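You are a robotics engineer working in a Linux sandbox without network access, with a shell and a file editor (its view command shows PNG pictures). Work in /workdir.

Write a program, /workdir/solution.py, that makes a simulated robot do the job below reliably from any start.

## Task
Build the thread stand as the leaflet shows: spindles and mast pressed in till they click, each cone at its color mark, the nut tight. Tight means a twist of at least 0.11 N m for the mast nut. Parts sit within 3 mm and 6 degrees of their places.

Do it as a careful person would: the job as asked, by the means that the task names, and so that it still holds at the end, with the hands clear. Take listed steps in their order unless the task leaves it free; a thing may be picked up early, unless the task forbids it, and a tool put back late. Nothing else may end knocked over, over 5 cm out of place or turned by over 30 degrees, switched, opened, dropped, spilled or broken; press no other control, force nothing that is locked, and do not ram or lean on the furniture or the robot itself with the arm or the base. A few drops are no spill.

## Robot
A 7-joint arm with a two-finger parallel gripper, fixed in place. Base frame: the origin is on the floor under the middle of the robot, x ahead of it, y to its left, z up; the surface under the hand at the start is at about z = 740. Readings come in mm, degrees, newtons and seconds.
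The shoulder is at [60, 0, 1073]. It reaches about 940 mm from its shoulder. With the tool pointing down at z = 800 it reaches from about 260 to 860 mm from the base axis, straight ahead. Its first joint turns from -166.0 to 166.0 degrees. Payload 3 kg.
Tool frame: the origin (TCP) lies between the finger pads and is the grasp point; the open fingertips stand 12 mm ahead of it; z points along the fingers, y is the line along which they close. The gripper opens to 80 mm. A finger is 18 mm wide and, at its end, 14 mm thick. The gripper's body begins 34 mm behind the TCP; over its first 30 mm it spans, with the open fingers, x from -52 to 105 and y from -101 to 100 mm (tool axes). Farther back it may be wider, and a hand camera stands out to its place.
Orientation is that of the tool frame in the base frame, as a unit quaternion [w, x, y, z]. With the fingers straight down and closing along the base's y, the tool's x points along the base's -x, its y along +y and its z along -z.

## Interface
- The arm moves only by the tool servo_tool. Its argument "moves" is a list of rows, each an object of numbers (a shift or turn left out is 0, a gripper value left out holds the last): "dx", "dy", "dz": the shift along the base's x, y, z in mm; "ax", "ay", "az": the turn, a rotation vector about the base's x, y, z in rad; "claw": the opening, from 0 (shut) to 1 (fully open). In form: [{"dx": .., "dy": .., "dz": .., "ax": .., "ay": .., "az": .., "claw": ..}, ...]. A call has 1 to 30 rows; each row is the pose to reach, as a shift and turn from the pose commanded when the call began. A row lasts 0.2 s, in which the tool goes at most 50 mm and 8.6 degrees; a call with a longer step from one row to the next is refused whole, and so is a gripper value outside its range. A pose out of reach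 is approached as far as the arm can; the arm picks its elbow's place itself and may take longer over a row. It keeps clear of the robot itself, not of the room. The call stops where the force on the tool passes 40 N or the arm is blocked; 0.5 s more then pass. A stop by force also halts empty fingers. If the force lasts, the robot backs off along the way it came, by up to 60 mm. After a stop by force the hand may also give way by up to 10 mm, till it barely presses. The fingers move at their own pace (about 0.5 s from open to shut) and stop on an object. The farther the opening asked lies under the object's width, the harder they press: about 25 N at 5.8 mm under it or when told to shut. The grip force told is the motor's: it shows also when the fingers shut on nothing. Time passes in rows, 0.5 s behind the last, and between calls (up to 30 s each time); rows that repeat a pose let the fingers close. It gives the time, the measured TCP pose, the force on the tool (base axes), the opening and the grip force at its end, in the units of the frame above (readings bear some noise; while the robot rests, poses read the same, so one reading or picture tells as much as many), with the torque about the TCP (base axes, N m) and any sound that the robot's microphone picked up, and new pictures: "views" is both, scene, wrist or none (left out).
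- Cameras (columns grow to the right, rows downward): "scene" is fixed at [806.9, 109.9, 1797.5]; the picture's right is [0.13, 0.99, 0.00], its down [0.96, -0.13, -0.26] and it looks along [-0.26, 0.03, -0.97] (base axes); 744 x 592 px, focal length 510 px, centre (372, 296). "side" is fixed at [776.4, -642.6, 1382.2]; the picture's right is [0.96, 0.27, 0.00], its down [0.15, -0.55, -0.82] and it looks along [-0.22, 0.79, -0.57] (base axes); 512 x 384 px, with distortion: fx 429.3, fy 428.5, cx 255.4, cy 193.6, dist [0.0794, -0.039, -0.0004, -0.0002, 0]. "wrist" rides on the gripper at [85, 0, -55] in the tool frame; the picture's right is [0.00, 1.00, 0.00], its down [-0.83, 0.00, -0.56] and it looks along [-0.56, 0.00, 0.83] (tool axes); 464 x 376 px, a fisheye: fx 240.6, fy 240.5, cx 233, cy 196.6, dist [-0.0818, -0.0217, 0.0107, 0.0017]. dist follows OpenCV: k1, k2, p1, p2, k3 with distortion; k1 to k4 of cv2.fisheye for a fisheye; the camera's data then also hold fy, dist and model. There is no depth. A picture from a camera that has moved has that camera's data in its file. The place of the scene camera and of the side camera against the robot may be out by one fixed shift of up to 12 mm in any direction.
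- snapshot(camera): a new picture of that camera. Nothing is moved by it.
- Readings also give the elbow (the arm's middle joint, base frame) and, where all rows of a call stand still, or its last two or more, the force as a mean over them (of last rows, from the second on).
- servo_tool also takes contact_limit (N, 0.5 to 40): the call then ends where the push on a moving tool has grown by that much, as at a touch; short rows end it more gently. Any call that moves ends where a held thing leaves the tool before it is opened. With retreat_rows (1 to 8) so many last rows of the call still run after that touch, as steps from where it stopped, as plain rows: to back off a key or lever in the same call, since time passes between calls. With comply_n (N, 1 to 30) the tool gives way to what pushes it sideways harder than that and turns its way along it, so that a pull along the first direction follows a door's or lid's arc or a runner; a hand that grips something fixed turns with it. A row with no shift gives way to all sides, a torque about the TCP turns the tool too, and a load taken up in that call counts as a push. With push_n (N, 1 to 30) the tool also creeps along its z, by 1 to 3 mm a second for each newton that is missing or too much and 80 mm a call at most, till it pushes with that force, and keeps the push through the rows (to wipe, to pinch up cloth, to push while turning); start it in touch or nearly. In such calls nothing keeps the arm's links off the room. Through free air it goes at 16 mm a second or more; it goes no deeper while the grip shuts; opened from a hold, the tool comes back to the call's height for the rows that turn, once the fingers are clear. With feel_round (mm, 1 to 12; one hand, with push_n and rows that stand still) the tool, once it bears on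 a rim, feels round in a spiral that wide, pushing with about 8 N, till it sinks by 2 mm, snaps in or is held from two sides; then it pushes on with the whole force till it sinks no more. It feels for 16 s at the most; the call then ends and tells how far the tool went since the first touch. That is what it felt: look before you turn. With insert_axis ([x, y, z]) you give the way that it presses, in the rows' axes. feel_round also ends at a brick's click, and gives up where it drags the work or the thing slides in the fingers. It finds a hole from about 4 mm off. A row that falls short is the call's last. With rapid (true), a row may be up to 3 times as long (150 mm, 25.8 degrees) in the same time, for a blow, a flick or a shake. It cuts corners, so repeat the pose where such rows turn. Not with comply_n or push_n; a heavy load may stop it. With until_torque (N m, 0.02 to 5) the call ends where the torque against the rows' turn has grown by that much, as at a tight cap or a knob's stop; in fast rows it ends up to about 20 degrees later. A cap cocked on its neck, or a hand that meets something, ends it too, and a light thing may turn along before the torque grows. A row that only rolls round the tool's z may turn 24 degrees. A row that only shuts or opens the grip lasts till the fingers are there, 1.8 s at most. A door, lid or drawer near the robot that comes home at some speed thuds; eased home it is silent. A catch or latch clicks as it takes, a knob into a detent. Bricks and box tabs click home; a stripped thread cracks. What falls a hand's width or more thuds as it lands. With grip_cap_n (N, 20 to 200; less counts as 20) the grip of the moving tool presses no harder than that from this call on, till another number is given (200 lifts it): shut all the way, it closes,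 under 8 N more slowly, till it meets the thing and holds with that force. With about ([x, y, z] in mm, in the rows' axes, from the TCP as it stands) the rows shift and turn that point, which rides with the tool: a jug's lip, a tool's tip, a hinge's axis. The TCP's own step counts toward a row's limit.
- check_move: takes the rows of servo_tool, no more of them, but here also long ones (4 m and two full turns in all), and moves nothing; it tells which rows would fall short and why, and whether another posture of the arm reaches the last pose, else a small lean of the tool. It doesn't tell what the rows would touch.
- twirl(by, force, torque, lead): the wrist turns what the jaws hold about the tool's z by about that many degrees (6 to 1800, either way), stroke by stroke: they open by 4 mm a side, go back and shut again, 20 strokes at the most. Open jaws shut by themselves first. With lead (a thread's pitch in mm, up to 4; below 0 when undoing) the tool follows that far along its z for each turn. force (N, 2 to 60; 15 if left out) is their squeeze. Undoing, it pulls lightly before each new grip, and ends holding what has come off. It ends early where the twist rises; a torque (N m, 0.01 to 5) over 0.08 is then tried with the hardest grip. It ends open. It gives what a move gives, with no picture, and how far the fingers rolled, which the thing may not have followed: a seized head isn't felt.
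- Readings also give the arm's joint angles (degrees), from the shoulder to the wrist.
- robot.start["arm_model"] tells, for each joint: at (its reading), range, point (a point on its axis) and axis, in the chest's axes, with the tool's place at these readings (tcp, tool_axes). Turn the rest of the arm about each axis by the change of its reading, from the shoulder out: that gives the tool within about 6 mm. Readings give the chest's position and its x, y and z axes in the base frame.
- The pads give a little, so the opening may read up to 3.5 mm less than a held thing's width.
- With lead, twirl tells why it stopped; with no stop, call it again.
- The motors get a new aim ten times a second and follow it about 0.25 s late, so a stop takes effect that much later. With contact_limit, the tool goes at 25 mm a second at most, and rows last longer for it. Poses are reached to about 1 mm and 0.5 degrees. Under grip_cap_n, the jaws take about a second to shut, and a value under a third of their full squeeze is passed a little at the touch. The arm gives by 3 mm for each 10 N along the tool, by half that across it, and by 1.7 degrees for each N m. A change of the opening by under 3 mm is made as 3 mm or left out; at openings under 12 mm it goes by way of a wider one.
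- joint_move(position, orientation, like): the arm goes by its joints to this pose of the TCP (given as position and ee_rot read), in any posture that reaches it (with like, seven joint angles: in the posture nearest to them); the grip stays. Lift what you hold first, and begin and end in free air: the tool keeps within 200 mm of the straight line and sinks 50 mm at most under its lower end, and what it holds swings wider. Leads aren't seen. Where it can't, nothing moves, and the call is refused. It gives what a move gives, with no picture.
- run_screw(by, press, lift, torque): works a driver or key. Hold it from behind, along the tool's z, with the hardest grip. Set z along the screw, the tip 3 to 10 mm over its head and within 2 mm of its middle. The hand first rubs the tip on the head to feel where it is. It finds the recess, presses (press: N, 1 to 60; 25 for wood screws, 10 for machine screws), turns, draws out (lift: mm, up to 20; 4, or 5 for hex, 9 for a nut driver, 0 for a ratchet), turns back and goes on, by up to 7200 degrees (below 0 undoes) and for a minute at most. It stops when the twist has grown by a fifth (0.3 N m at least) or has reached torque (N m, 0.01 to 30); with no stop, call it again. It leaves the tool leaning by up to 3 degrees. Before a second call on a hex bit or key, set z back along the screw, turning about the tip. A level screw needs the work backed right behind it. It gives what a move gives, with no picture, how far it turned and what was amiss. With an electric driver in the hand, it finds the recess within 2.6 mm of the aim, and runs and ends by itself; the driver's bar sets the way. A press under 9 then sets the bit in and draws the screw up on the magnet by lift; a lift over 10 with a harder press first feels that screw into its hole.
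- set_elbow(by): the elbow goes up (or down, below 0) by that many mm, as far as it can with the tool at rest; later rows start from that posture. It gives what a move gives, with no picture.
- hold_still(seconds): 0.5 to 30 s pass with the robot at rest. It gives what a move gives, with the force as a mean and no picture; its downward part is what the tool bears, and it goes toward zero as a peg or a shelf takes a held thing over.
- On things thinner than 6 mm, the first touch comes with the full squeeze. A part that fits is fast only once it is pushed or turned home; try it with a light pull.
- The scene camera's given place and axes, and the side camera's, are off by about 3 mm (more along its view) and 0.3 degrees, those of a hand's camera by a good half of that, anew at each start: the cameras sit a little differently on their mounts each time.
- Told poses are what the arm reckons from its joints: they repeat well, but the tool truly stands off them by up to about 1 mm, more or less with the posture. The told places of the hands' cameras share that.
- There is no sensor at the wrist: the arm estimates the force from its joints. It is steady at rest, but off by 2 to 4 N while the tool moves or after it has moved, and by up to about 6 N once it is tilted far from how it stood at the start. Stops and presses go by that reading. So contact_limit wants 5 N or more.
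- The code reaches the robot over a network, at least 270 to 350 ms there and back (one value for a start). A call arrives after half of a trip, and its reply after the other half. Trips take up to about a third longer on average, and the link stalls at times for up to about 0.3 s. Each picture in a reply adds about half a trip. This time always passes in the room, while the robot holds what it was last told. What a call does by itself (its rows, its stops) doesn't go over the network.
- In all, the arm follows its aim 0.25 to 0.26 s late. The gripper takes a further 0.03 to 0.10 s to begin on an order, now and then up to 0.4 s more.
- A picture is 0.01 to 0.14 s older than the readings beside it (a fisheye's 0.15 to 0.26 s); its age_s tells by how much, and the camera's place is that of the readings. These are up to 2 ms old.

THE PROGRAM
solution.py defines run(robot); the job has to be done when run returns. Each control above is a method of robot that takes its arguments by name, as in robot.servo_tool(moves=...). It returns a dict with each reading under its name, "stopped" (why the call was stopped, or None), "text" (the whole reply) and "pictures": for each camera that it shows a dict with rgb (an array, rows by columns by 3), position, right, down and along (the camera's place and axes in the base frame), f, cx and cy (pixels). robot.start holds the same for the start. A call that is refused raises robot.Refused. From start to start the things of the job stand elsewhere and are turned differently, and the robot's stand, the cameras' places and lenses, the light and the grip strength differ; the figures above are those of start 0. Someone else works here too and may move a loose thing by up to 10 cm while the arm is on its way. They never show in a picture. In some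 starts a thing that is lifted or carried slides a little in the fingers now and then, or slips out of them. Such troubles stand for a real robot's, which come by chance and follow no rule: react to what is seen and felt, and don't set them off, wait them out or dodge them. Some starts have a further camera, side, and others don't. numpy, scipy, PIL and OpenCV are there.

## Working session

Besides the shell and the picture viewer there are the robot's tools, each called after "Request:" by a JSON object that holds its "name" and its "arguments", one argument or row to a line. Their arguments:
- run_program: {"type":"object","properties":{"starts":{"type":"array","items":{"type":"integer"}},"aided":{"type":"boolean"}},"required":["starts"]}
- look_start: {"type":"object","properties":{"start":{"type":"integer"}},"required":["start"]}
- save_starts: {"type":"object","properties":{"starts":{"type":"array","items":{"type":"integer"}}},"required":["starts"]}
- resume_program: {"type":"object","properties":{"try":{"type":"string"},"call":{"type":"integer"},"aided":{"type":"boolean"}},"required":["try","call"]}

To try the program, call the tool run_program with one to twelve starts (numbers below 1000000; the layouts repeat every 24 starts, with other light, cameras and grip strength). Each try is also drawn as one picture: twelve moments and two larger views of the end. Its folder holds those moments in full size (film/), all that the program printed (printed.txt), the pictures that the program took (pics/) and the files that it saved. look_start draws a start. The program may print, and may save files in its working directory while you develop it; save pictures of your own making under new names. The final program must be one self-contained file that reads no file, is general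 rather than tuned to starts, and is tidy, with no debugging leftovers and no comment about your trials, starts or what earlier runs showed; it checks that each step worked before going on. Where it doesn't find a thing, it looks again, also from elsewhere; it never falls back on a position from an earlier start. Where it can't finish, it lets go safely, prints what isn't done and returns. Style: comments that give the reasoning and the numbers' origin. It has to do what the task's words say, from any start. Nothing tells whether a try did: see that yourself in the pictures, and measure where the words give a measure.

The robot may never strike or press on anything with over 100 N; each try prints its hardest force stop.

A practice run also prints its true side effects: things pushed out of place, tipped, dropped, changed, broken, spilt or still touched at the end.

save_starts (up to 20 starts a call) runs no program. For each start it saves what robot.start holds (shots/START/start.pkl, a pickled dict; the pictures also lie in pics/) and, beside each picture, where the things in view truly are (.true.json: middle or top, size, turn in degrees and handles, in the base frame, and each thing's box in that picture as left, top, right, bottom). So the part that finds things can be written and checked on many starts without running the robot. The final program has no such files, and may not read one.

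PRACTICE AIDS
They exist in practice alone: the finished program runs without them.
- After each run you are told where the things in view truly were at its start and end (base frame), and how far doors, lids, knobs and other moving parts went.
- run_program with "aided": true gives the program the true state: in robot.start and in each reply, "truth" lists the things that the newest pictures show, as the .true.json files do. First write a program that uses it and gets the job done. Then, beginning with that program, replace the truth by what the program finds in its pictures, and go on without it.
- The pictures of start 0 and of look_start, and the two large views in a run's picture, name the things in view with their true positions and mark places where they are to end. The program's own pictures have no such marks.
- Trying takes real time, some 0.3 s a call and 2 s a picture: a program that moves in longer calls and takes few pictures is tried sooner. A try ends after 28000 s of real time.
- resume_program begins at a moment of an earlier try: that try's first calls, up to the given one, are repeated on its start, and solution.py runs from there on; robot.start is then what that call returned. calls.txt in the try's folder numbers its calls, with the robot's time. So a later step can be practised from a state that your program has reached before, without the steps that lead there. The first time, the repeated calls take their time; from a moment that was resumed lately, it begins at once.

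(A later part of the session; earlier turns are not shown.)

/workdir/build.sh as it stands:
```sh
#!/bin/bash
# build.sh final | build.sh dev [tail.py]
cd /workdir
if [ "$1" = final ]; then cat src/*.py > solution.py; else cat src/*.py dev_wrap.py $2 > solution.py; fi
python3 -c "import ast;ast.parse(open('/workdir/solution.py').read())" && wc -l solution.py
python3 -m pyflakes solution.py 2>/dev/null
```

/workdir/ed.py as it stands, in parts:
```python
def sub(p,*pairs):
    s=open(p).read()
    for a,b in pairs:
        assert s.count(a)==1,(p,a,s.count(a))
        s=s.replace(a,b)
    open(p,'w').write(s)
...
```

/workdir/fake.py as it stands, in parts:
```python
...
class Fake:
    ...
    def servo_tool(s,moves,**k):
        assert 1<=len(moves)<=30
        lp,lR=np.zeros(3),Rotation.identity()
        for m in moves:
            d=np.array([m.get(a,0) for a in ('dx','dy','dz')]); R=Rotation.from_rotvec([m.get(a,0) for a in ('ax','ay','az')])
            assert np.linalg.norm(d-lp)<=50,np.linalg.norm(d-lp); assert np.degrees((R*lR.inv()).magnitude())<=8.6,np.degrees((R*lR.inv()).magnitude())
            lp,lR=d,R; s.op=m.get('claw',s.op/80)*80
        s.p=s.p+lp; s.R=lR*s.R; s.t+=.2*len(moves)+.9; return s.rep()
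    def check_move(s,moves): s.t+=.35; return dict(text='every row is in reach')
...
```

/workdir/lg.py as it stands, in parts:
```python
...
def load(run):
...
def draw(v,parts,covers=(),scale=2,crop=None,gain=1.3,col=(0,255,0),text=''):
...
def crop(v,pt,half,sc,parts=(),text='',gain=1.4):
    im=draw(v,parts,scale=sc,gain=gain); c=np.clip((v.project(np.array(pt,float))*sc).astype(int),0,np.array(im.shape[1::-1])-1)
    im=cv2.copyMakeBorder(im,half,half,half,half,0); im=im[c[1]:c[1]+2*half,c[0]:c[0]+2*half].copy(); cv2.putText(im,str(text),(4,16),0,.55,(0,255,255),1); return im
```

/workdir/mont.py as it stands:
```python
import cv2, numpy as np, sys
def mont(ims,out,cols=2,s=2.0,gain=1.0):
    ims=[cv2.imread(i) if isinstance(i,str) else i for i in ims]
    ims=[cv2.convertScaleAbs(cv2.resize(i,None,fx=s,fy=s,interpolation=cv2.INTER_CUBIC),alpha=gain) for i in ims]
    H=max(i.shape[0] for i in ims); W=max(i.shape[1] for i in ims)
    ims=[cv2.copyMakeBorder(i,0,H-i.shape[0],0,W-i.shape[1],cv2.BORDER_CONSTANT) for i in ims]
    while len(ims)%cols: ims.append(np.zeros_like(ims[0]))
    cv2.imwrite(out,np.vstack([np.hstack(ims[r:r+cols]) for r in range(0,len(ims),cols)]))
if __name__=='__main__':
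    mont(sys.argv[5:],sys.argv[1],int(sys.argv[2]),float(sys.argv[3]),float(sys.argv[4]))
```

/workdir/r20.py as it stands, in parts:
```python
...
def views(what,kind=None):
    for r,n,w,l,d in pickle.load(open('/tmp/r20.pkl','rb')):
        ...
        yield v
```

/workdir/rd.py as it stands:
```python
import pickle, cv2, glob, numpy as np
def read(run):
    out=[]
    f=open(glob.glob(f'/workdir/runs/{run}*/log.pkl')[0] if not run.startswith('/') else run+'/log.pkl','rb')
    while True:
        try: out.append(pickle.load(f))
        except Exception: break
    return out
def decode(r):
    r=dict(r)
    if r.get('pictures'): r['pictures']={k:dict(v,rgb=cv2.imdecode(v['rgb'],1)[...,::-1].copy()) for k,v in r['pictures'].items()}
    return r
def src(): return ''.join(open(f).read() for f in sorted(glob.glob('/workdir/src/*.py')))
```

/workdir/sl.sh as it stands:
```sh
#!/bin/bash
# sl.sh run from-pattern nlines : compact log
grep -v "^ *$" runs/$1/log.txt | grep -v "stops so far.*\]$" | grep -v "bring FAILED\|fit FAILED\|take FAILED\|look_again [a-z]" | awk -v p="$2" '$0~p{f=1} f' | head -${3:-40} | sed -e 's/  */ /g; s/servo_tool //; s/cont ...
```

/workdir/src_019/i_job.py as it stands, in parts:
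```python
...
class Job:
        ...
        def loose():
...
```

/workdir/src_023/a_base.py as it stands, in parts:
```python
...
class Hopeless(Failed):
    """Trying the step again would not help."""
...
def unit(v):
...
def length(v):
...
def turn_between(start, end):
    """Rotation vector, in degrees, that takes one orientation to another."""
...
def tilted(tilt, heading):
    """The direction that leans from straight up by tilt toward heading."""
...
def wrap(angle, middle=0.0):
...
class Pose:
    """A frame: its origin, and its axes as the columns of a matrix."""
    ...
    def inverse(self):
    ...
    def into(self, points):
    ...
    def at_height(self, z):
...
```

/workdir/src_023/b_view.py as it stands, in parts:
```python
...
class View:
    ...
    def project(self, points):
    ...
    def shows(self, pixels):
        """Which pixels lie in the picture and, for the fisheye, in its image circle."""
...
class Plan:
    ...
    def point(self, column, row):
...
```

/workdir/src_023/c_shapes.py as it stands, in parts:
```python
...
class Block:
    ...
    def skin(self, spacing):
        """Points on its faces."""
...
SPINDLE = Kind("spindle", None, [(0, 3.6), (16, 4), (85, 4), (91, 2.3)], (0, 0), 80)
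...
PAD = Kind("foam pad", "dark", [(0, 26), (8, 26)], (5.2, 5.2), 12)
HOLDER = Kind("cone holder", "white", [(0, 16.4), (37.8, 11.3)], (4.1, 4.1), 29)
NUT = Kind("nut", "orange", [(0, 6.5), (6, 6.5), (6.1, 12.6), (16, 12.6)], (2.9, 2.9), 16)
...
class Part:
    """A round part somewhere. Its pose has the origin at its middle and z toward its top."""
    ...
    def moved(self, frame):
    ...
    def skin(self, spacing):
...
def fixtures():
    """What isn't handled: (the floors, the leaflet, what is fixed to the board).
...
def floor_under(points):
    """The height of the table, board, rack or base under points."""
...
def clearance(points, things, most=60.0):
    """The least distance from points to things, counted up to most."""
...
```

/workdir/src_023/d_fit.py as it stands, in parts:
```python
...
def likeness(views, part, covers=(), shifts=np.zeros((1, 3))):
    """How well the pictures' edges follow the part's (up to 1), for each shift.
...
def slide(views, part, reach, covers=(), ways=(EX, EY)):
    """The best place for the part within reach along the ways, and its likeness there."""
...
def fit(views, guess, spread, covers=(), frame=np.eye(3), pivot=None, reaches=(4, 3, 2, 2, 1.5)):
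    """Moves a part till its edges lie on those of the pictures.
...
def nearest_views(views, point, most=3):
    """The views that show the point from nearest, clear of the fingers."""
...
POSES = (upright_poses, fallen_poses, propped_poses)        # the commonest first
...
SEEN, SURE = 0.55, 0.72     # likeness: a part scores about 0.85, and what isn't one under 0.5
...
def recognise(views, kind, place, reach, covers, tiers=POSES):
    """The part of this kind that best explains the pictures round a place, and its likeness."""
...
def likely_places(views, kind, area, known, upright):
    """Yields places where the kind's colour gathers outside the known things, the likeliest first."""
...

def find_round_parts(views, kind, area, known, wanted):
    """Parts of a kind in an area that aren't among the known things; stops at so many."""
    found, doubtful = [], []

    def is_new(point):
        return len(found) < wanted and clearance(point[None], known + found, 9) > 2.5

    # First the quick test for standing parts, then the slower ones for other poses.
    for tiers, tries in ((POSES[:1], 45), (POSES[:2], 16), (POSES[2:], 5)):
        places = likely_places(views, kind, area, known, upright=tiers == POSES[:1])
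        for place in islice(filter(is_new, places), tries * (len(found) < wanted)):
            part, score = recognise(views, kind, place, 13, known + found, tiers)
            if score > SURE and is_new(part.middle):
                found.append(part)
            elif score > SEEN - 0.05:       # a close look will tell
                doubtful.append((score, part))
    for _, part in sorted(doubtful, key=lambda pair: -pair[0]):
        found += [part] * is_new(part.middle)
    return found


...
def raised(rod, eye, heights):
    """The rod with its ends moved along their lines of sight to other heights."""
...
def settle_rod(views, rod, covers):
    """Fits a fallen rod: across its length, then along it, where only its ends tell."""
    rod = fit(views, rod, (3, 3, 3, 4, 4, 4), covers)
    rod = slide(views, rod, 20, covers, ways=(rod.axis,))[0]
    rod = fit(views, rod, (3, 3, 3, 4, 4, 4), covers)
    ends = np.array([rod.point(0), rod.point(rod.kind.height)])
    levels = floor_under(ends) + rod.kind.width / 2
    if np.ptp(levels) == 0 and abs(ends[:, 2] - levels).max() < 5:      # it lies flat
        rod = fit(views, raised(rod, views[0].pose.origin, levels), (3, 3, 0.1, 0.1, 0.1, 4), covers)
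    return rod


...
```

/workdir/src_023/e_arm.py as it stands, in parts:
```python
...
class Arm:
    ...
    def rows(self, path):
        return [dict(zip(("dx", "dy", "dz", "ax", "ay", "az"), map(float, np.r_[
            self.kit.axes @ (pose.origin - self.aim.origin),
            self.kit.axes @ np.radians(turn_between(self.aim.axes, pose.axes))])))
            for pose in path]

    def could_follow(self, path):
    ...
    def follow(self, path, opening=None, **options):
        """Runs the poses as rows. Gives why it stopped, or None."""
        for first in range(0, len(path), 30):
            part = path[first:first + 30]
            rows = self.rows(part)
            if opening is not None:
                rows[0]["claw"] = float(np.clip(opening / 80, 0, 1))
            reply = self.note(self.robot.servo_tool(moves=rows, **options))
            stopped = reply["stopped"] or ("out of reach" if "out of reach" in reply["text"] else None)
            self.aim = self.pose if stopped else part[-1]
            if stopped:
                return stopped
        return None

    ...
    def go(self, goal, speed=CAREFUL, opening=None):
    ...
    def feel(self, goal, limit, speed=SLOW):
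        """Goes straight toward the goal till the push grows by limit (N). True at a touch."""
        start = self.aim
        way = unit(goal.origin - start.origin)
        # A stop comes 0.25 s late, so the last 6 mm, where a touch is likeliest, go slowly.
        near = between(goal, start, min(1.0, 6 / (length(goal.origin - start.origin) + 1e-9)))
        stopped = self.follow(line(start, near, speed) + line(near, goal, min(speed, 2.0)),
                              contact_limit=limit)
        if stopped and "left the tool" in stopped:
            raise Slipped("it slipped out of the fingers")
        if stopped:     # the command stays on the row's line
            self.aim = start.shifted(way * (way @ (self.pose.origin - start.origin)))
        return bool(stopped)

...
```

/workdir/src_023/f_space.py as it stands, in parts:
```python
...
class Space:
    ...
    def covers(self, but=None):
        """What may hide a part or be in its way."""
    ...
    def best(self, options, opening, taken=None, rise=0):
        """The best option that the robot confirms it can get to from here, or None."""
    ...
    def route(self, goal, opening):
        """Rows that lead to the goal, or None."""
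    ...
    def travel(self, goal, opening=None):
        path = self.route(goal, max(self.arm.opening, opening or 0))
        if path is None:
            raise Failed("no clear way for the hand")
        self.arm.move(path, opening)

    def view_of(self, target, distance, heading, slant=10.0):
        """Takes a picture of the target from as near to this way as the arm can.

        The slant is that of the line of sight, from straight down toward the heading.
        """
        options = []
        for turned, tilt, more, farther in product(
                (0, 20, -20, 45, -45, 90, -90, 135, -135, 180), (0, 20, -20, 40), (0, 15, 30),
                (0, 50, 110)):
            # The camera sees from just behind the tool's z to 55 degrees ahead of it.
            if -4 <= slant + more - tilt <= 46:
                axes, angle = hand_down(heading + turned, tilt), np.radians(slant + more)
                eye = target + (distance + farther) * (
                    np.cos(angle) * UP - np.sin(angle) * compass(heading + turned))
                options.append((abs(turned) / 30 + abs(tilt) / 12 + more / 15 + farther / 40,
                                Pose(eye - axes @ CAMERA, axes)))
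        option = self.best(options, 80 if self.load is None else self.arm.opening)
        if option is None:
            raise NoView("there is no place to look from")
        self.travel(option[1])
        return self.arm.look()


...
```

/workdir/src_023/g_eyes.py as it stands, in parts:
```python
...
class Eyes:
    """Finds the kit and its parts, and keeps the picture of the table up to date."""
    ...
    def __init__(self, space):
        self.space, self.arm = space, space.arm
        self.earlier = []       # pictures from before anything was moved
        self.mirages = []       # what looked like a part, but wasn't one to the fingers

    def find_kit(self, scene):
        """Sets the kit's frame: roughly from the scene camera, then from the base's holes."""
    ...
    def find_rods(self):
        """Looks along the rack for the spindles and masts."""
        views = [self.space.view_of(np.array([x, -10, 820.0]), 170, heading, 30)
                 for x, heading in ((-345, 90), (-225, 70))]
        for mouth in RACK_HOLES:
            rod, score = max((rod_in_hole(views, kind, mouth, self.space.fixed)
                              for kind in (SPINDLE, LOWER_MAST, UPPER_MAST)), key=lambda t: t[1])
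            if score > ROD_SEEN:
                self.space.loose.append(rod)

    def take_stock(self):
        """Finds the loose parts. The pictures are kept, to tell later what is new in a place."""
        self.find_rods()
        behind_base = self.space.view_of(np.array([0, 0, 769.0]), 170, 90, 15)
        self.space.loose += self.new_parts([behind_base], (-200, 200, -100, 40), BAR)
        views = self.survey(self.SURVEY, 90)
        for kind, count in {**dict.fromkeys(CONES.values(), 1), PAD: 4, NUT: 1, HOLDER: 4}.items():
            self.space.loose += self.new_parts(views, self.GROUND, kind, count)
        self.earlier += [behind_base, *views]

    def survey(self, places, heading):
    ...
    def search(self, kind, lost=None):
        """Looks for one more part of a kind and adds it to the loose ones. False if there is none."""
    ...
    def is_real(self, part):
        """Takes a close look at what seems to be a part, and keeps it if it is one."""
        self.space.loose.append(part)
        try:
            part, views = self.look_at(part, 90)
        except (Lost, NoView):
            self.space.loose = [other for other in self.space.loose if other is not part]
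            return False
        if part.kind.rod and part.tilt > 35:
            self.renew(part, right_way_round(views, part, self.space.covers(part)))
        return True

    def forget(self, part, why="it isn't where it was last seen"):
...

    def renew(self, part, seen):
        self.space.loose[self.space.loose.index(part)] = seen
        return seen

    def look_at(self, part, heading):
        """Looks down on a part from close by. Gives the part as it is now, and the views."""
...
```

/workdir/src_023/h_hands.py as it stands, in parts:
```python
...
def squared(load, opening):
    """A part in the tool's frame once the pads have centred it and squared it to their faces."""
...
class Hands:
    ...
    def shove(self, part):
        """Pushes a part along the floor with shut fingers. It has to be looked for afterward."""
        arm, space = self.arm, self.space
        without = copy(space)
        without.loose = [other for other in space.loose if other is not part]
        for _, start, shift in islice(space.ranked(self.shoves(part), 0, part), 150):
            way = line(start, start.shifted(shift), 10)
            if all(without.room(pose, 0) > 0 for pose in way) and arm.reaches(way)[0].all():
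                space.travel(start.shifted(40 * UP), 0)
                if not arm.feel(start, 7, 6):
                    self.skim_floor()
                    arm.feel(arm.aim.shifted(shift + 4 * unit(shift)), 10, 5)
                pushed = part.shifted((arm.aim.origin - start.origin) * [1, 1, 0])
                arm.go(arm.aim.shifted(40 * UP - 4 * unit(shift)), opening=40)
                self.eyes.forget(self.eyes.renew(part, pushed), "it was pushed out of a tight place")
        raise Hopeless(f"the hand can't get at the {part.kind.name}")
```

View /workdir/v/a.png

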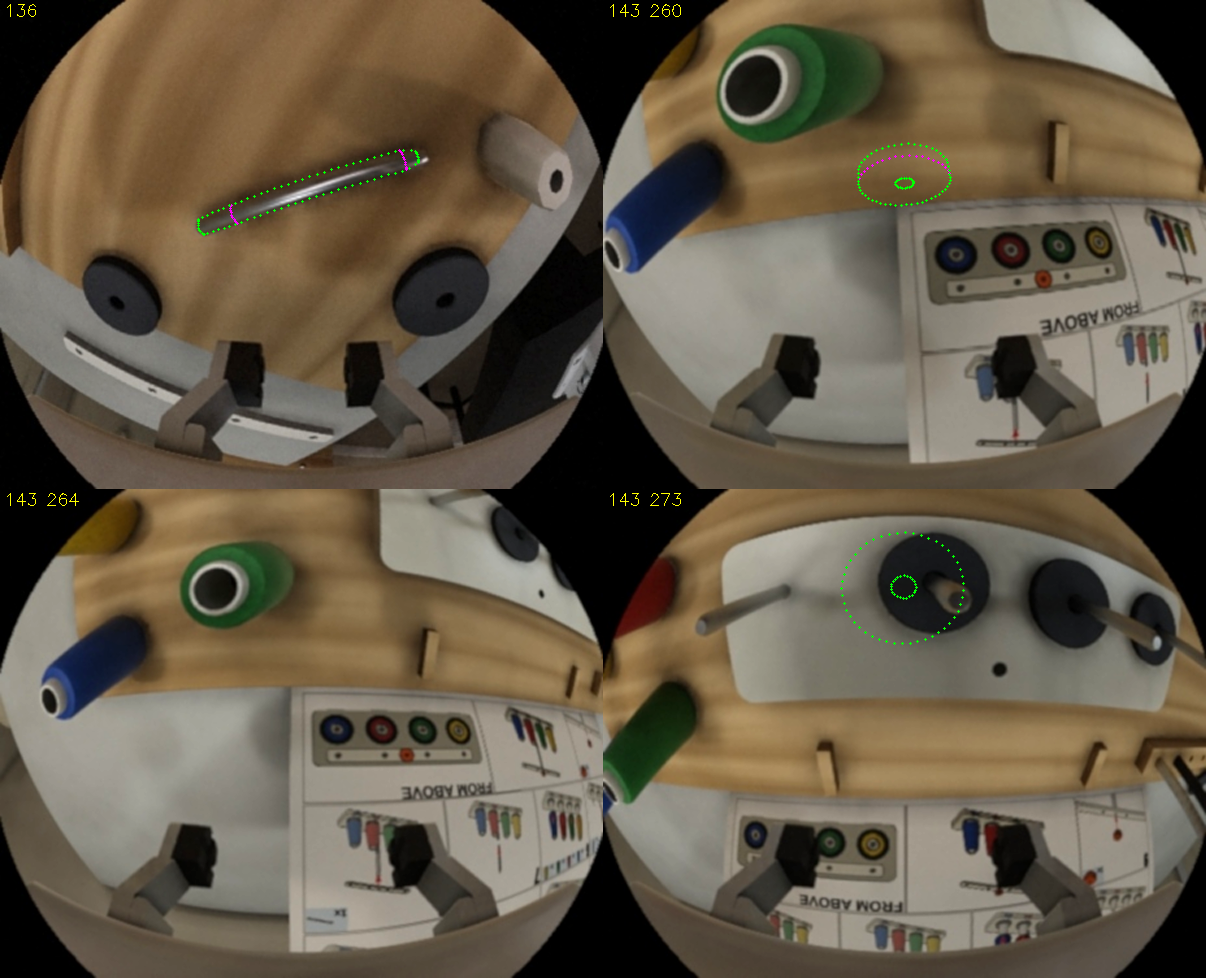

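```bash
cd /workdir && ./sl.sh 023_start138 "^.184 " 12 200;  cat > /tmp/p.py <<'E'
from lg import *
L=read('023_start138'); st=[k for n,k,r in L if n=='state' and k['n']==163][0]; kit=Pose(*st['kit'])
n=0
for name,k,r in L:
    if name in('state','tag','start'): continue
    if 'refused' in r: print('refused',r); continue
    n+=1
    if n>=180 and n<225 and (name!='check_move' or n>200 and n<214):
        print(n,name,kit.into(np.array(r['position'])) if 'position' in r else '',r.get('joint angles'), r['text'][:130] if name=='check_move' else '')
print(decode(L[0][2])['arm_model']['range'])
ims=[]
V=load('023_start143'); ks=sorted(V); print(ks[:20])
P=Part(PAD,[-378,50,750],tilted(12,90))
for k in ks[:18]:
    v=V[k]
    if v.shows(v.project(P.middle)) and length(v.pose.origin-P.middle)<400: ims.append(draw(v,[P],scale=1.3,text=k))
V=load('023_start138'); ks=sorted(V)
for n in (171,184): v=V[max(k for k in ks if k<=n)]; ims.append(draw(v,[v.part] if v.part else [t for t in v.things if t.kind is SPINDLE and t.tilt>30],scale=1.3,text=f'138 {n}'))
mont(ims,'v/a.png',3,1)
E
python3 - < /tmp/p.py
```

```text
[184] check_load spindle L 0.29 -> 0.29 shift [-0. -0. -0.] foot [-0. -0. -0.] turn [0. 0. -0.] 
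[184] TOOK spindle head -45 lean 5 slant -85 op 6.8 36.1 load [1.2 -0. 10.5]
[190] brought spindle None
[191] brought spindle None
[194] {'lim': 5} z 763.7 F [-0.5 0.5 0. ] op 6.8 ['stopped in row 8: touch']
[196] SET DOWN spindle [109.6 -219.7 753. ] T90.0/135 head -45 lean 5
[196] not built spindle 
[208] look_at FAILED NoView there is no place to look from spindle [109.6 -219.7 753. ] T90.0/135
[221] look_at FAILED NoView there is no place to look from spindle [109.6 -219.7 753. ] T90.0/135
[234] look_at FAILED NoView there is no place to look from spindle [109.6 -219.7 753. ] T90.0/135
[247] look_at FAILED NoView there is no place to look from spindle [109.6 -219.7 753. ] T90.0/135
[260] look_at FAILED NoView there is no place to look from spindle [109.6 -219.7 753. ] T90.0/135
180 servo_tool [  86.3 -195.5  762.6] [44.4, 38.5, -31.6, 124.5, 33.2, 26.9, 78.3] 
181 servo_tool [  86.4 -195.7  763.6] [44.5, 38.4, -31.7, 124.5, 33.1, 27.0, 78.4] 
182 servo_tool [  86.5 -195.7  763.5] [44.5, 38.4, -31.7, 124.5, 33.1, 27.0, 78.4] 
183 servo_tool [  86.6 -195.9  854.3] [52.8, 26.5, -42.4, 127.8, 22.7, 35.3, 84.7] 
184 snapshot  None 
193 servo_tool [  85.6 -196.2  780.9] [45.6, 35.8, -33.2, 125.7, 30.8, 28.2, 79.8] 
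194 servo_tool [  85.4 -195.5  763.7] [44.0, 38.1, -31.1, 124.7, 32.4, 26.7, 78.9] 
195 servo_tool [  85.4 -195.5  763.7] [44.0, 38.1, -31.1, 124.7, 32.4, 26.7, 78.9] 
196 servo_tool [  85.7 -196.4  807.8] [48.0, 32.2, -36.3, 126.9, 27.7, 30.6, 81.7] 
201 check_move  None would fall short: row 12, 13, 14, 15, 16 (row 12: joint 7 at its end (1 is at the shoulder); short by 2.0 mm and 93.0 degrees; ano
202 check_move  None would fall short: row 11, 12, 13, 14, 15, 16 (row 11: joint 7 at its end (1 is at the shoulder); short by 1.0 mm and 97.0 degrees;
203 check_move  None would fall short: row 11, 12, 13, 14, 15, 16 (row 11: joint 7 at its end (1 is at the shoulder); short by 1.0 mm and 105.0 degrees
204 check_move  None would fall short: row 13, 14, 15, 16 (row 13: joint 7 at its end (1 is at the shoulder); short by 1.0 mm and 96.0 degrees; another
205 check_move  None would fall short: row 11, 12, 13, 14, 15, 16 (row 11: joint 2, 7 at its end (1 is at the shoulder); short by 1.0 mm and 98.0 degre
206 check_move  None would fall short: row 12, 13, 14, 15, 16 (row 12: joint 7 at its end (1 is at the shoulder); short by 2.0 mm and 93.0 degrees; ano
207 check_move  None would fall short: row 10, 11, 12, 13, 14, 15 (row 10: joint 7 at its end (1 is at the shoulder); short by 1.0 mm and 108.0 degrees
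208 check_move  None would fall short: row 11, 12, 13, 14, 15, 16 (row 11: joint 7 at its end (1 is at the shoulder); short by 1.0 mm and 91.0 degrees;
209 servo_tool [  85.9 -196.9  847.7] [51.6, 26.9, -41.1, 128.0, 22.8, 34.3, 84.7] 
210 check_move  None every row is in reach
211 check_move  None every row is in reach
212 check_move  None would fall short: row 11, 12, 13, 14, 15, 16 (row 11: joint 7 at its end (1 is at the shoulder); short by 1.0 mm and 88.0 degrees;
213 check_move  None would fall short: row 10, 11, 12, 13, 14, 15 (row 10: joint 7 at its end (1 is at the shoulder); short by 3.0 mm and 99.0 degrees;
222 servo_tool [  85.6 -197.4  887. ] [55.1, 21.7, -45.6, 128.4, 17.3, 38.3, 88.0] 
[[-164.0, 164.0], [-99.0, 99.0], [-164.0, 164.0], [6.0, 174.0], [-164.0, 164.0], [-33.0, 179.0], [-209.0, 119.0]]
[3, 6, 9, 12, 15, 18, 21, 24, 27, 30, 33, 36, 39, 42, 45, 48, 52, 55, 70, 74]
```

View /workdir/v/a.png

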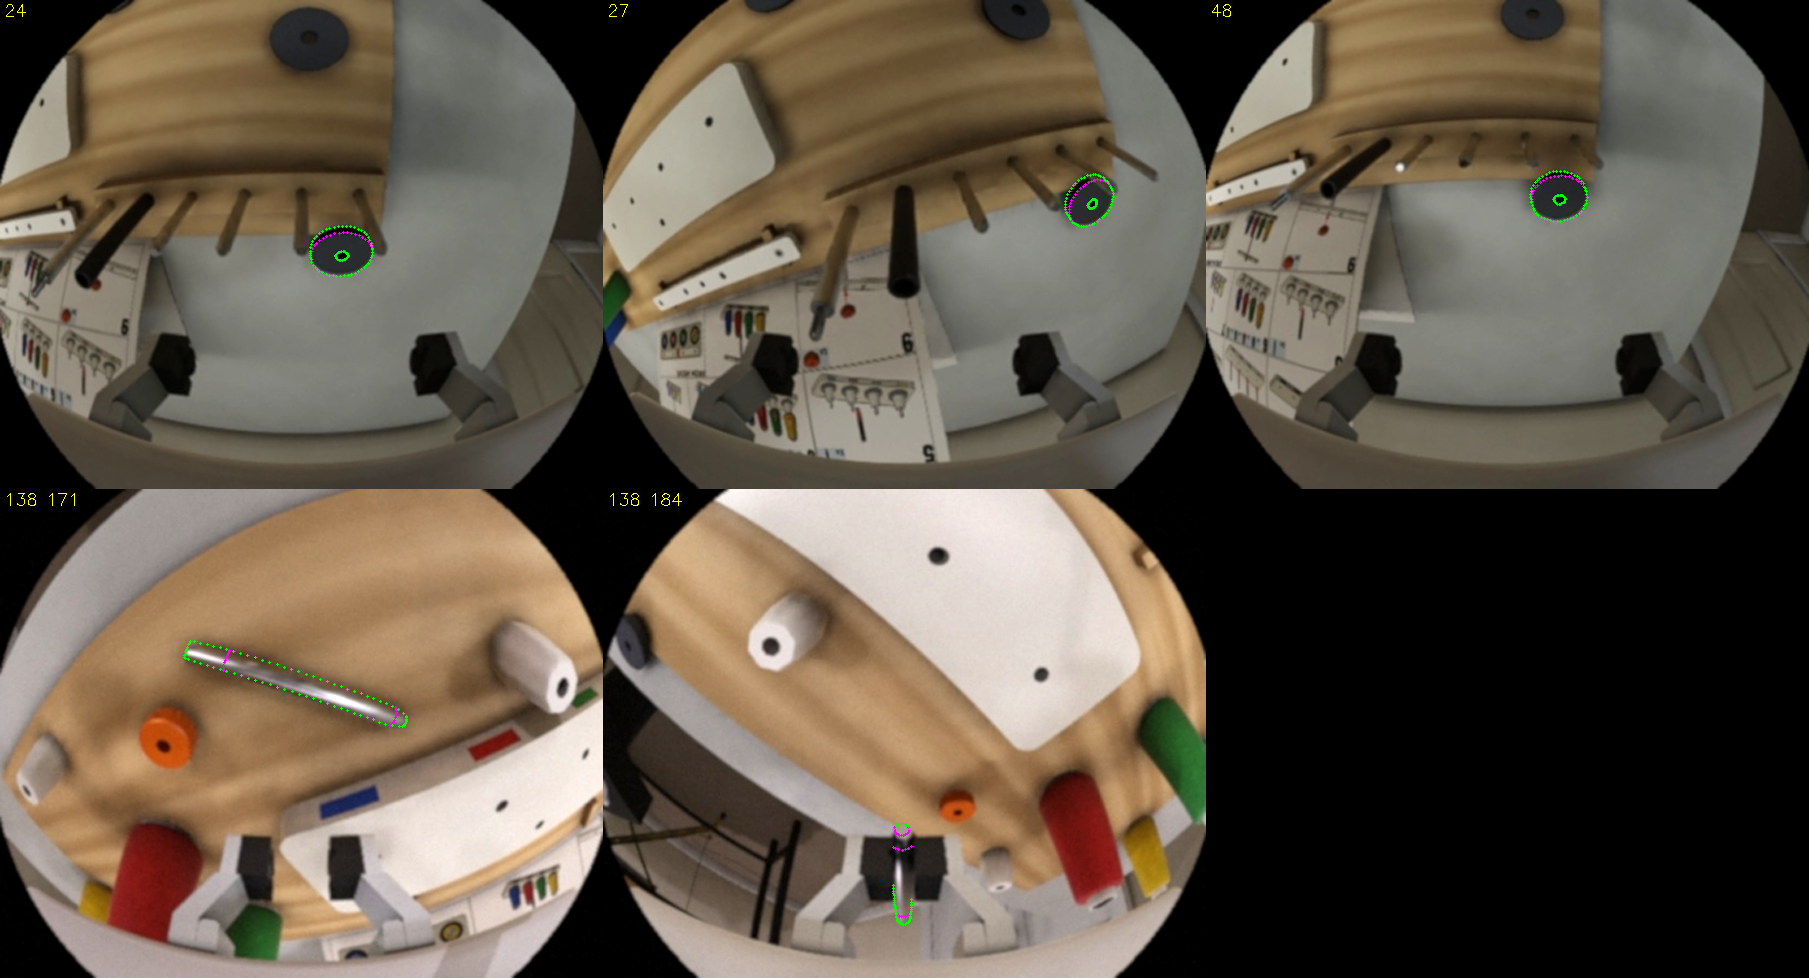

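```bash
cd /workdir && python3 mkres.py 023_start138 196 && cat > tail_x.py <<'E'

def after(job):
    a=job.arm; r=job.robot; a.go(a.aim.at_height(1000),40)
    def rows(angs): return [dict(az=float(np.radians(x))) for x in angs]
    A=np.arange(20,261,20)
    print(a.angles)
    print('wrapped',r.check_move(moves=rows(wrap(A)))['text'][:120])
    print('unwrapped',r.check_move(moves=rows(A))['text'][:120])
    A=np.arange(8,241,8)
    for name,x in (('wrapped',wrap(A)),('back unwrapped',-A)):
        try: print(name,r.servo_tool(moves=rows(x))['joint angles'])
        except r.Refused as e: print(name,'refused',e)
E
./build.sh dev "tail_res.py tail_x.py"
```

```text
2702 solution.py
```

Request:
{"name": "resume_program", "arguments": {
  "try": "023_start138",
  "call": 196
}}

```text
start 138: the program ran to its end; ended at 310 s after 5 calls; force stops 0; side effects: none; picture: runs/024_start138/film.png
truly, at the start (base frame, mm): foam pad middle [310.0, 399.0, 753.0], turned -21.0 degrees; cone holder middle [279.0, 322.0, 768.0], turned -51.0 degrees; yellow thread cone middle [882.0, -86.0, 802.0], turned 157.0 degrees; foam pad middle [422.0, 408.0, 753.0], turned -45.0 degrees; cone holder middle [311.0, 209.0, 763.0], turned 162.0 degrees; green thread cone middle [800.0, 72.0, 802.0], turned -45.0 degrees; foam pad middle [393.0, 147.0, 752.0], turned 33.0 degrees; cone holder middle [542.0, 129.0, 768.0], turned -131.0 degrees; red thread cone middle [726.0, -2.0, 802.0], turned -45.0 degrees; foam pad middle [363.0, 312.0, 753.0], turned 82.0 degrees; cone holder middle [684.0, -94.0, 768.0], turned 114.0 degrees; blue thread cone middle [915.0, 33.0, 802.0], turned 69.0 degrees; thread guide bar middle [673.0, 277.0, 765.0], turned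 -45.0 degrees; spindle middle [394.0, 542.0, 794.0], turned -45.0 degrees; spindle middle [422.0, 514.0, 794.0], turned -45.0 degrees; spindle middle [450.0, 486.0, 794.0], turned -45.0 degrees
truly, at the end (base frame, mm): foam pad middle [310.0, 399.0, 753.0], turned -21.0 degrees; cone holder middle [279.0, 322.0, 768.0], turned -51.0 degrees; yellow thread cone middle [882.0, -86.0, 802.0], turned 157.0 degrees; foam pad middle [422.0, 408.0, 753.0], turned -45.0 degrees; cone holder middle [311.0, 209.0, 763.0], turned 162.0 degrees; green thread cone middle [800.0, 72.0, 802.0], turned -45.0 degrees; foam pad middle [393.0, 147.0, 752.0], turned 33.0 degrees; cone holder middle [542.0, 129.0, 768.0], turned -131.0 degrees; red thread cone middle [726.0, -2.0, 802.0], turned -45.0 degrees; foam pad middle [363.0, 312.0, 753.0], turned 82.0 degrees; cone holder middle [684.0, -94.0, 768.0], turned 114.0 degrees; blue thread cone middle [915.0, 33.0, 802.0], turned 69.0 degrees; thread guide bar middle [188.0, 498.0, 744.0], turned 45.0 degrees; spindle middle [394.0, 542.0, 794.0], turned -45.0 degrees; spindle middle [422.0, 514.0, 794.0], turned -45.0 degrees; spindle middle [450.0, 486.0, 794.0], turned -45.0 degrees
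[ 62.9   6.5 -54.1 124.8   0.4  52.1  98.8]
wrapped would fall short: row 9, 10, 11, 12, 13 (row 9: joint 2, 7 at its end (1 is at the shoulder); short by 1.0 mm and 112.0 
unwrapped every row is in reach
wrapped [46.7, 7.1, -40.1, 121.8, 9.0, 57.1, -148.4]
back unwrapped [61.5, 6.4, -52.9, 124.7, 0.3, 52.1, 98.9]
calls 201 time 309 real 17
```

```bash
cd /workdir && cat > /tmp/p.py <<'E'
from lg import *
fl,leaf,onb=fixtures(); fixed=[leaf,*onb]
for run in ('023_start143','020_start125','020_start127'):
    V=load(run); ks=sorted(V); views=[V[k] for k in ks if 33<=k<=50]; known=[fl[2]]+fixed+[t for t in V[ks[ks.index(48)+1]].things if t.kind not in(PAD,HOLDER,NUT)]
    print(run,[k for k in ks if 33<=k<=50])
    for i,place in enumerate(islice(likely_places(views,PAD,Eyes.GROUND,known,True),9)):
        p,s=recognise(views,PAD,place,13,known,POSES[:1]); print('  ',place,p and (p.middle,round(p.tilt)),round(s,2))
    print([ (p.middle,round(p.tilt)) for p in find_round_parts(views,PAD,Eyes.GROUND,known,4)])
E
OMP_NUM_THREADS=1 python3 - < /tmp/p.py; sed -n '/^def fixtures/,/^def floor_under/p' src/c_shapes.py
```

```text
023_start143 [33, 36, 39, 42, 45, 48]
   [-195. -212.  759.] (array([-195.8, -213.4,  753.2]), 0) 0.88
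   [-351. -122.  759.] (array([-350. , -123.2,  753. ]), 0) 0.88
   [-282. -221.  759.] (array([-279.8, -222.5,  753.4]), 0) 0.85
   [-378.   46.  750.] (array([-378.1,   49.6,  749.2]), 14) 0.61
   [-198. -230.  759.] (array([-195.8, -213.4,  753.2]), 0) 0.88
   [-213. -215.  759.] (array([-195.8, -213.4,  753.2]), 0) 0.88
   [-279. -239.  759.] (array([-279.8, -222.5,  753.4]), 0) 0.85
   [-264. -224.  759.] (array([-279.8, -222.5,  753.4]), 0) 0.85
   [-354. -140.  759.] (array([-349.8, -123.3,  753.2]), 0) 0.82
[(array([-195.8, -213.4,  753.2]), 0), (array([-350. , -123.2,  753. ]), 0), (array([-279.8, -222.5,  753.4]), 0), (array([202. ,  13. , 758.8]), 37)]
020_start125 [33, 36, 39, 42, 45, 48]
   [-384.  -71.  759.] (array([-383. ,  -73.2,  753.4]), 0) 0.83
   [-201. -227.  759.] (array([-200.9, -226.3,  752.9]), 0) 0.88
   [-339. -197.  759.] (array([-340.1, -195.5,  753. ]), 0) 0.9
   [-279.   43.  750.] (array([-278. ,   45.4,  750.6]), 17) 0.66
   [-381.  -89.  759.] (array([-383. ,  -73.2,  753.4]), 0) 0.83
   [-387.  -53.  759.] (array([-383. ,  -73.2,  753.4]), 0) 0.83
   [-366.  -74.  759.] (array([-383. ,  -73.2,  753.4]), 0) 0.83
   [-342. -179.  759.] (array([-340.1, -195.6,  753.2]), 0) 0.86
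   [-357. -194.  759.] (array([-340.1, -195.5,  753. ]), 0) 0.9
[(array([-383. ,  -73.2,  753.4]), 0), (array([-200.9, -226.3,  752.9]), 0), (array([-340.1, -195.5,  753. ]), 0), (array([204.2,  11. , 760.5]), 37)]
020_start127 [33, 36, 39, 42, 45, 48]
   [-351. -206.  759.] (array([-351.3, -206. ,  753.3]), 0) 0.9
   [-243.  -80.  759.] (array([-244.1,  -81.1,  752.9]), 0) 0.87
   [ -63. -224.  759.] (array([ -64.2, -225.1,  753. ]), 0) 0.88
   [-345.   46.  750.] (array([-345.9,   48.8,  749.5]), 15) 0.64
   [-369. -203.  759.] (array([-351.3, -206. ,  753.3]), 0) 0.9
   [-354. -188.  759.] (array([-351.3, -206. ,  753.3]), 0) 0.9
   [-261.  -83.  759.] (array([-244.1,  -81.1,  752.9]), 0) 0.87
   [ -81. -227.  759.] (array([ -64.2, -225. ,  753. ]), 0) 0.88
   [ -66. -242.  759.] (array([ -64.2, -225. ,  753. ]), 0) 0.88
[(array([-351.3, -206. ,  753.3]), 0), (array([-244.1,  -81.1,  752.9]), 0), (array([ -64.2, -225.1,  753. ]), 0), (array([-361.2, -201.3,  742.6]), 1)]
def fixtures():
    """What isn't handled: (the floors, the leaflet, what is fixed to the board).

    The table is taken to go on, as the robot's stand is as high.
    """
    floors = [Block((-3000, 3000, -3000, 3000, 0, TABLE)), Block((*BOARD_AREA, 700, BOARD)),
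              Block((*BASE_AREA, 700, BASE))]
    # The leaflet leans back by 32 degrees from the board's rear edge.
    leaflet = Block((-213, 213, 0, 60, -10, 302), Pose([0, 34, BOARD], turn(-32 * EX)))
    rests = [Block((x - 5, x + 5, -20, 20, BOARD, 765)) for x in (-100, 100)]
    return floors, leaflet, [Block((*RACK_AREA, 700, RACK)), *rests]


def floor_under(points):
```

```bash
cd /workdir && python3 - <<'E'
from ed import *
sub('src/e_arm.py',
('''        return [dict(zip(("dx", "dy", "dz", "ax", "ay", "az"), map(float, np.r_[
            self.kit.axes @ (pose.origin - self.aim.origin),
            self.kit.axes @ np.radians(turn_between(self.aim.axes, pose.axes))])))
            for pose in path]
''','''        rows, last = [], np.zeros(3)
        for pose in path:
            # Past half a turn the vector has to grow on, or check_move goes the other way round.
            short = turn_between(self.aim.axes, pose.axes)
            last = min(short, short - 360 * unit(short), key=lambda way: length(way - last))
            row = np.array([pose.origin - self.aim.origin, np.radians(last)]) @ self.kit.axes.T
            rows.append(dict(zip(("dx", "dy", "dz", "ax", "ay", "az"), row.ravel().tolist())))
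        return rows
'''),
('''        for first in range(0, len(path), 30):
            part = path[first:first + 30]
''','''        for first in range(0, len(path), 30):
            part = path[first:first + 30]
'''))
sub('src/f_space.py',
("self.route(goal, max(self.arm.opening, opening or 0))","self.route(goal, self.arm.opening if opening is None else opening)"),
("self.best(options, 80 if self.load is None else self.arm.opening)","self.best(options, self.arm.opening)"))
sub('src/d_fit.py',
('''    ends = np.array([rod.point(0), rod.point(rod.kind.height)])
    levels = floor_under(ends) + rod.kind.width / 2
    if np.ptp(levels) == 0 and abs(ends[:, 2] - levels).max() < 5:      # it lies flat
        rod = fit(views, raised(rod, views[0].pose.origin, levels), (3, 3, 0.1, 0.1, 0.1, 4), covers)
    return rod
''','''    # The pictures give the height of bright steel to about 6 mm only, so the floor has a say.
    points = np.linspace(rod.point(0), rod.point(rod.kind.height), 9)
    levels = floor_under(points) + rod.kind.width / 2
    gaps, eye = (points[:, 2] - levels)[[0, -1]], views[0].pose.origin
    could_lean = clearance(rod.skin(10), covers, 5) < 4
    if np.ptp(levels) == 0 and gaps.max() < (5 if could_lean else 14):      # it lies flat
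        return fit(views, raised(rod, eye, levels[[0, -1]]), (3, 3, 0.1, 0.1, 0.1, 4), covers)
    if -9 < gaps.min() < 0:
        return raised(rod, eye, np.maximum(points[:, 2], levels)[[0, -1]])
    return rod
'''),
('''def find_round_parts(''','''def is_double(part, views, known):
    """Whether a known part of its kind lies on the same line of sight, and so is what is seen."""
    sight = unit(part.middle - min((view.pose.origin for view in views),
                                   key=lambda eye: length(eye - part.middle)))
    offsets = [other.middle - part.middle for other in known if getattr(other, "kind", None) is part.kind]
    return any(length(np.cross(offset, sight)) < part.kind.width / 4 and length(offset) < 30
               for offset in offsets)


def find_round_parts('''),
('''            if score > SURE and is_new(part.middle):
                found.append(part)
''','''            if part is None or is_double(part, views, known + found):
                continue
            if score > SURE and is_new(part.middle):
                found.append(part)
'''),
('''        found += [part] * is_new(part.middle)
''','''        if is_new(part.middle) and not is_double(part, views, found):
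            found.append(part)
'''))
sub('src/g_eyes.py',
('''        """Looks along the rack for the spindles and masts."""''','''        """Looks along the rack for the spindles and masts. Gives the views."""'''),
('''                self.space.loose.append(rod)

''','''                self.space.loose.append(rod)
        return views

'''),
('''        self.find_rods()
        behind_base''','''        views = self.find_rods()
        behind_base'''),
("        views = self.survey(self.SURVEY, 90)\n","        views += self.survey(self.SURVEY, 90)\n"),
('''            part, views = self.look_at(part, 90)
        except (Lost, NoView):
''','''            part, views = self.look_at(part, 90)
            if is_double(part, views, self.space.covers(part)):
                self.forget(part)
        except (Lost, NoView):
'''),
('''        self.mirages = []       # what looked like a part, but wasn't one to the fingers
''','''        self.mirages = []       # what looked like a part, but wasn't one to the fingers
        self.doubted = []       # parts that seemed to be where the hand can't get at them
'''),
('''    def renew(self''','''    def doubt(self, part):
        """Has a part that the hand can't get at looked for anew; the second time, elsewhere."""
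        if any(length(part.middle - other.middle) < 15 for other in self.doubted):
            self.mirages.append(part)
        self.doubted.append(part)
        self.forget(part, "the hand can't get at it")

    def renew(self'''))
sub('src/h_hands.py',
('''        raise Hopeless(f"the hand can't get at the {part.kind.name}")''','''        self.eyes.doubt(part)'''))
E
./build.sh dev; cat > /tmp/p.py <<'E'
from lg import *
fl,leaf,onb=fixtures(); fixed=[leaf,*onb]
import sys
for run in sys.argv[1:]:
    V=load(run); ks=sorted(V); txt=open(f'runs/{run}/log.txt').read()
    import re
    a=int(re.search(r'\[(\d+) t\d+\] rods',txt)[1]); b=int(re.search(r'\[(\d+) t\d+\] noted foam',txt)[1])
    kk=[k for k in ks if k<=b]; views=[V[k] for k in [k for k in kk if k<=a][-2:]+kk[-6:]]
    things=V[ks[ks.index(b)+1]].things; known=[fl[2]]+fixed+[t for t in things if t.kind not in(PAD,HOLDER,NUT)]
    out=[]
    for kind,c in ((PAD,4),(NUT,1),(HOLDER,4)):
        F=find_round_parts(views,kind,Eyes.GROUND,known,c)
        old=[t for t in things if t.kind is kind]
        out.append((len(F),round(min(likeness(nearest_views(views,p.middle),p,known)[0] for p in F),2).item(),[(p.middle,round(p.tilt)) for p in F if min(length(p.middle-t.middle) for t in old)>4]))
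        known+=F
    print(run,out)
E
(OMP_NUM_THREADS=1 python3 - 023_start143 020_start125 020_start127 023_start13{2,3,4,5,6} < /tmp/p.py > /tmp/o1.txt &  OMP_NUM_THREADS=1 python3 - 023_start13{7,8,9} 023_start14{0,1,2} 020_start12{0,2} < /tmp/p.py > /tmp/o2.txt; wait); cat /tmp/o1.txt /tmp/o2.txt
```

```text
2698 solution.py
023_start143 [(4, 0.85, [(array([-378.1,   49.5,  749.5]), 15)]), (1, 0.72, []), (4, 0.68, [])]
020_start125 [(4, 0.85, [(array([-278.1,   45.8,  750.1]), 17)]), (1, 0.72, []), (4, 0.64, [])]
020_start127 [(4, 0.85, [(array([-346. ,   49. ,  749.2]), 16)]), (1, 0.74, []), (4, 0.63, [])]
023_start132 [(4, 0.84, []), (1, 0.84, []), (4, 0.67, [])]
023_start133 [(4, 0.84, []), (1, 0.83, []), (4, 0.66, [])]
023_start134 [(4, 0.8, []), (1, 0.75, []), (4, 0.62, [])]
023_start135 [(4, 0.87, []), (1, 0.73, []), (4, 0.7, [])]
023_start136 [(4, 0.85, []), (1, 0.82, []), (4, 0.65, [])]
023_start137 [(4, 0.87, []), (1, 0.74, []), (4, 0.68, [])]
023_start138 [(4, 0.82, []), (1, 0.77, []), (4, 0.68, [])]
023_start139 [(4, 0.82, []), (1, 0.73, []), (4, 0.67, [])]
023_start140 [(4, 0.85, []), (1, 0.78, []), (4, 0.67, [])]
023_start141 [(4, 0.84, []), (1, 0.75, []), (4, 0.68, [])]
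023_start142 [(4, 0.89, []), (1, 0.74, []), (4, 0.58, [])]
020_start120 [(4, 0.84, []), (1, 0.79, []), (4, 0.67, [])]
020_start122 [(4, 0.81, []), (1, 0.81, []), (4, 0.73, [])]
```

```bash
cd /workdir && for s in 132 133; do echo $s; grep -v "^ *$" runs/023_start$s/log.txt | grep -B7 -A3 "fit FAILED Failed it did not go on" | sed -e 's/  */ /g; s/servo_tool //; s/contact_limit/lim/; s/foam //g' | cut -c1-150; done
```

```text
132
[244 t428] {'lim': 7} z 760.5 F [-0.4 0.3 1.8] op 69.7 []
[246 t432] TOOK pad head 61 lean 10 slant -10 op 39.8 9.1 load [ 0.3 -0. 0.6]
[249 t438] check_load pad L 0.2 -> 0.57 shift [1.8 0. 2.4] foot [1.8 0. 2.4] turn [ 0. 0. -0.] 
[250 t441] brought pad ('head 30 lean 10', 'goal z', np.float64(785.6), 'short', 30, 'off', array([-0.1, -0.1]))
[251 t443] {'lim': 9} z 857.8 F [-0.6 0.5 0.3] op 39.5 ['stopped in row 4: touch']
[252 t444] {'lim': 9} z 855.4 F [ 0.1 -1.3 -0.3] op 39.5 ['stopped in row 2: touch']
[253 t445] {'lim': 9} z 854.9 F [0.6 0.5 0.2] op 45.9 ['stopped in row 3: touch']
[253 t445] fit FAILED Failed it did not go on
[257 t457] {'lim': 5} z 763.1 F [-0.6 -0.9 1. ] op 48.7 []
[259 t461] SET DOWN pad [-250.2 -120.3 753. ] T0.0/0 head 45 lean 10
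[264 t465] look_at pad [-252.7 -122.1 752.9] T0.0/115 L 0.91 was [2.5 1.8 0.1] 
133
[210 t372] check_load pad L 0.25 -> 0.67 shift [-1.8 0. -2.4] foot [-1.8 0. -2.4] turn [ 0. -0. 0.] 
[211 t374] brought pad ('head 135 lean 0', 'goal z', np.float64(781.9), 'short', 30, 'off', array([ 0.2, -0.5]))
[212 t376] {'lim': 9} z 858.6 F [ 1. 0.6 -0.1] op 39.2 ['stopped in row 3: touch']
[213 t377] {'lim': 9} z 854.8 F [ 0.7 -1.4 -0.9] op 39.3 ['stopped in row 3: touch']
[214 t379] {'lim': 9} z 851.9 F [-0.4 0.9 -0.6] op 39.2 ['stopped in row 3: touch']
[215 t380] {'lim': 9} z 848.4 F [ 1. -1.8 -0.2] op 45.8 ['stopped in row 3: touch']
[216 t382] {'lim': 9} z 848.8 F [ 1.3 -0.5 1.8] op 48.7 ['stopped in row 3: touch']
[216 t382] fit FAILED Failed it did not go on
[220 t393] {'lim': 5} z 761.3 F [ 0.9 -0.6 0. ] op 48.7 []
[222 t397] SET DOWN pad [ 9.6 -240.1 753. ] T0.0/0 head 135 lean 0
[227 t400] look_at pad [ 7.7 -238.5 752.9] T0.0/-71 L 0.91 was [ 2. -1.6 0.1] 
--
[296 t512] {'lim': 7} z 764.9 F [ 0.7 -0.7 -1.1] op 69.3 []
[297 t513] {} z 765.0 F [ 0.9 -1.2 0.3] op 37.5 ['stopped in row 2: the held thing left the tool']
[299 t516] TOOK pad head 90 lean 10 slant 10 op 37.3 12.0 load [ 0.8 -0. 3.6]
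[302 t521] check_load pad L 0.33 -> 0.33 shift [-0. 0. 0.] foot [-0. 0. 0.] turn [ 0. -0. 0.] 
[303 t524] brought pad ('head 135 lean 10', 'goal z', np.float64(786.7), 'short', 27, 'off', array([-0.4, -0.2]))
[304 t525] {'lim': 9} z 861.7 F [ 0.4 -1.1 -0.8] op 37.4 ['stopped in row 3: touch']
[305 t527] {'lim': 9} z 861.2 F [ 1.4 0.2 -1.1] op 37.4 ['stopped in row 3: touch']
[305 t527] fit FAILED Failed it did not go on
[309 t537] {'lim': 5} z 764.0 F [ 1.8 -0.2 0.1] op 37.4 []
[311 t540] SET DOWN pad [ 10.1 -240. 753. ] T0.0/0 head 60 lean 10
[316 t544] look_at pad [ 7.9 -243.7 752.8] T0.0/-93 L 0.93 was [2.2 3.7 0.2] 
```

```bash
cd /workdir && cat > /tmp/p.py <<'E'
from lg import *
import re
ims=[]
for run,n in (('023_start132',249),('023_start133',210),('023_start133',302),('020_start124',266),('020_start120',254),('023_start134',183)):
    V=load(run); v=V[n]; p=squared(v.part.moved(v.tool.inverse()),v.opening).moved(v.tool)
    X,Z=v.tool.axes[:,0],v.tool.axes[:,2]
    r=[slide([v],p,9,[],(w,)) for w in (X,Z)]; r2=slide([v],p,9,[],(X,Z))
    print(run,n,round(likeness([v],p)[0],2),[(v.tool.into(a.middle)-v.tool.into(p.middle),round(b,2)) for a,b in r+[r2]])
    ims.append(crop(v,p.middle,190,2.4,[r[0][0]],text=f'{run[-3:]} {n}',gain=2))
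mont(ims,'v/a.png',3,1)
E
python3 - < /tmp/p.py
```

```text
023_start132 249 0.23 [(array([ 5., -0.,  0.]), 0.64), (array([-0., -0.,  4.]), 0.55), (array([ 5.1,  0. , -0. ]), 0.64)]
023_start133 210 0.26 [(array([-5.5, -0. , -0. ]), 0.75), (array([ 0. , -0. , -3.5]), 0.57), (array([-5.1,  0. , -0. ]), 0.75)]
023_start133 302 0.37 [(array([ 2.5,  0. , -0. ]), 0.68), (array([0., 0., 2.]), 0.69), (array([ 1.3, -0. ,  1.3]), 0.7)]
020_start124 266 0.27 [(array([-4.,  0.,  0.]), 0.79), (array([ 0.,  0., -3.]), 0.68), (array([-3.9,  0. , -0. ]), 0.78)]
020_start120 254 0.19 [(array([-8., -0.,  0.]), 0.27), (array([-0. , -0. , -0.5]), 0.21), (array([-6.4,  0. , -1.3]), 0.26)]
023_start134 183 0.58 [(array([-0.5, -0. ,  0. ]), 0.61), (array([-0. ,  0. , -0.5]), 0.59), (array([-3.9, -0. ,  2.6]), 0.63)]
```

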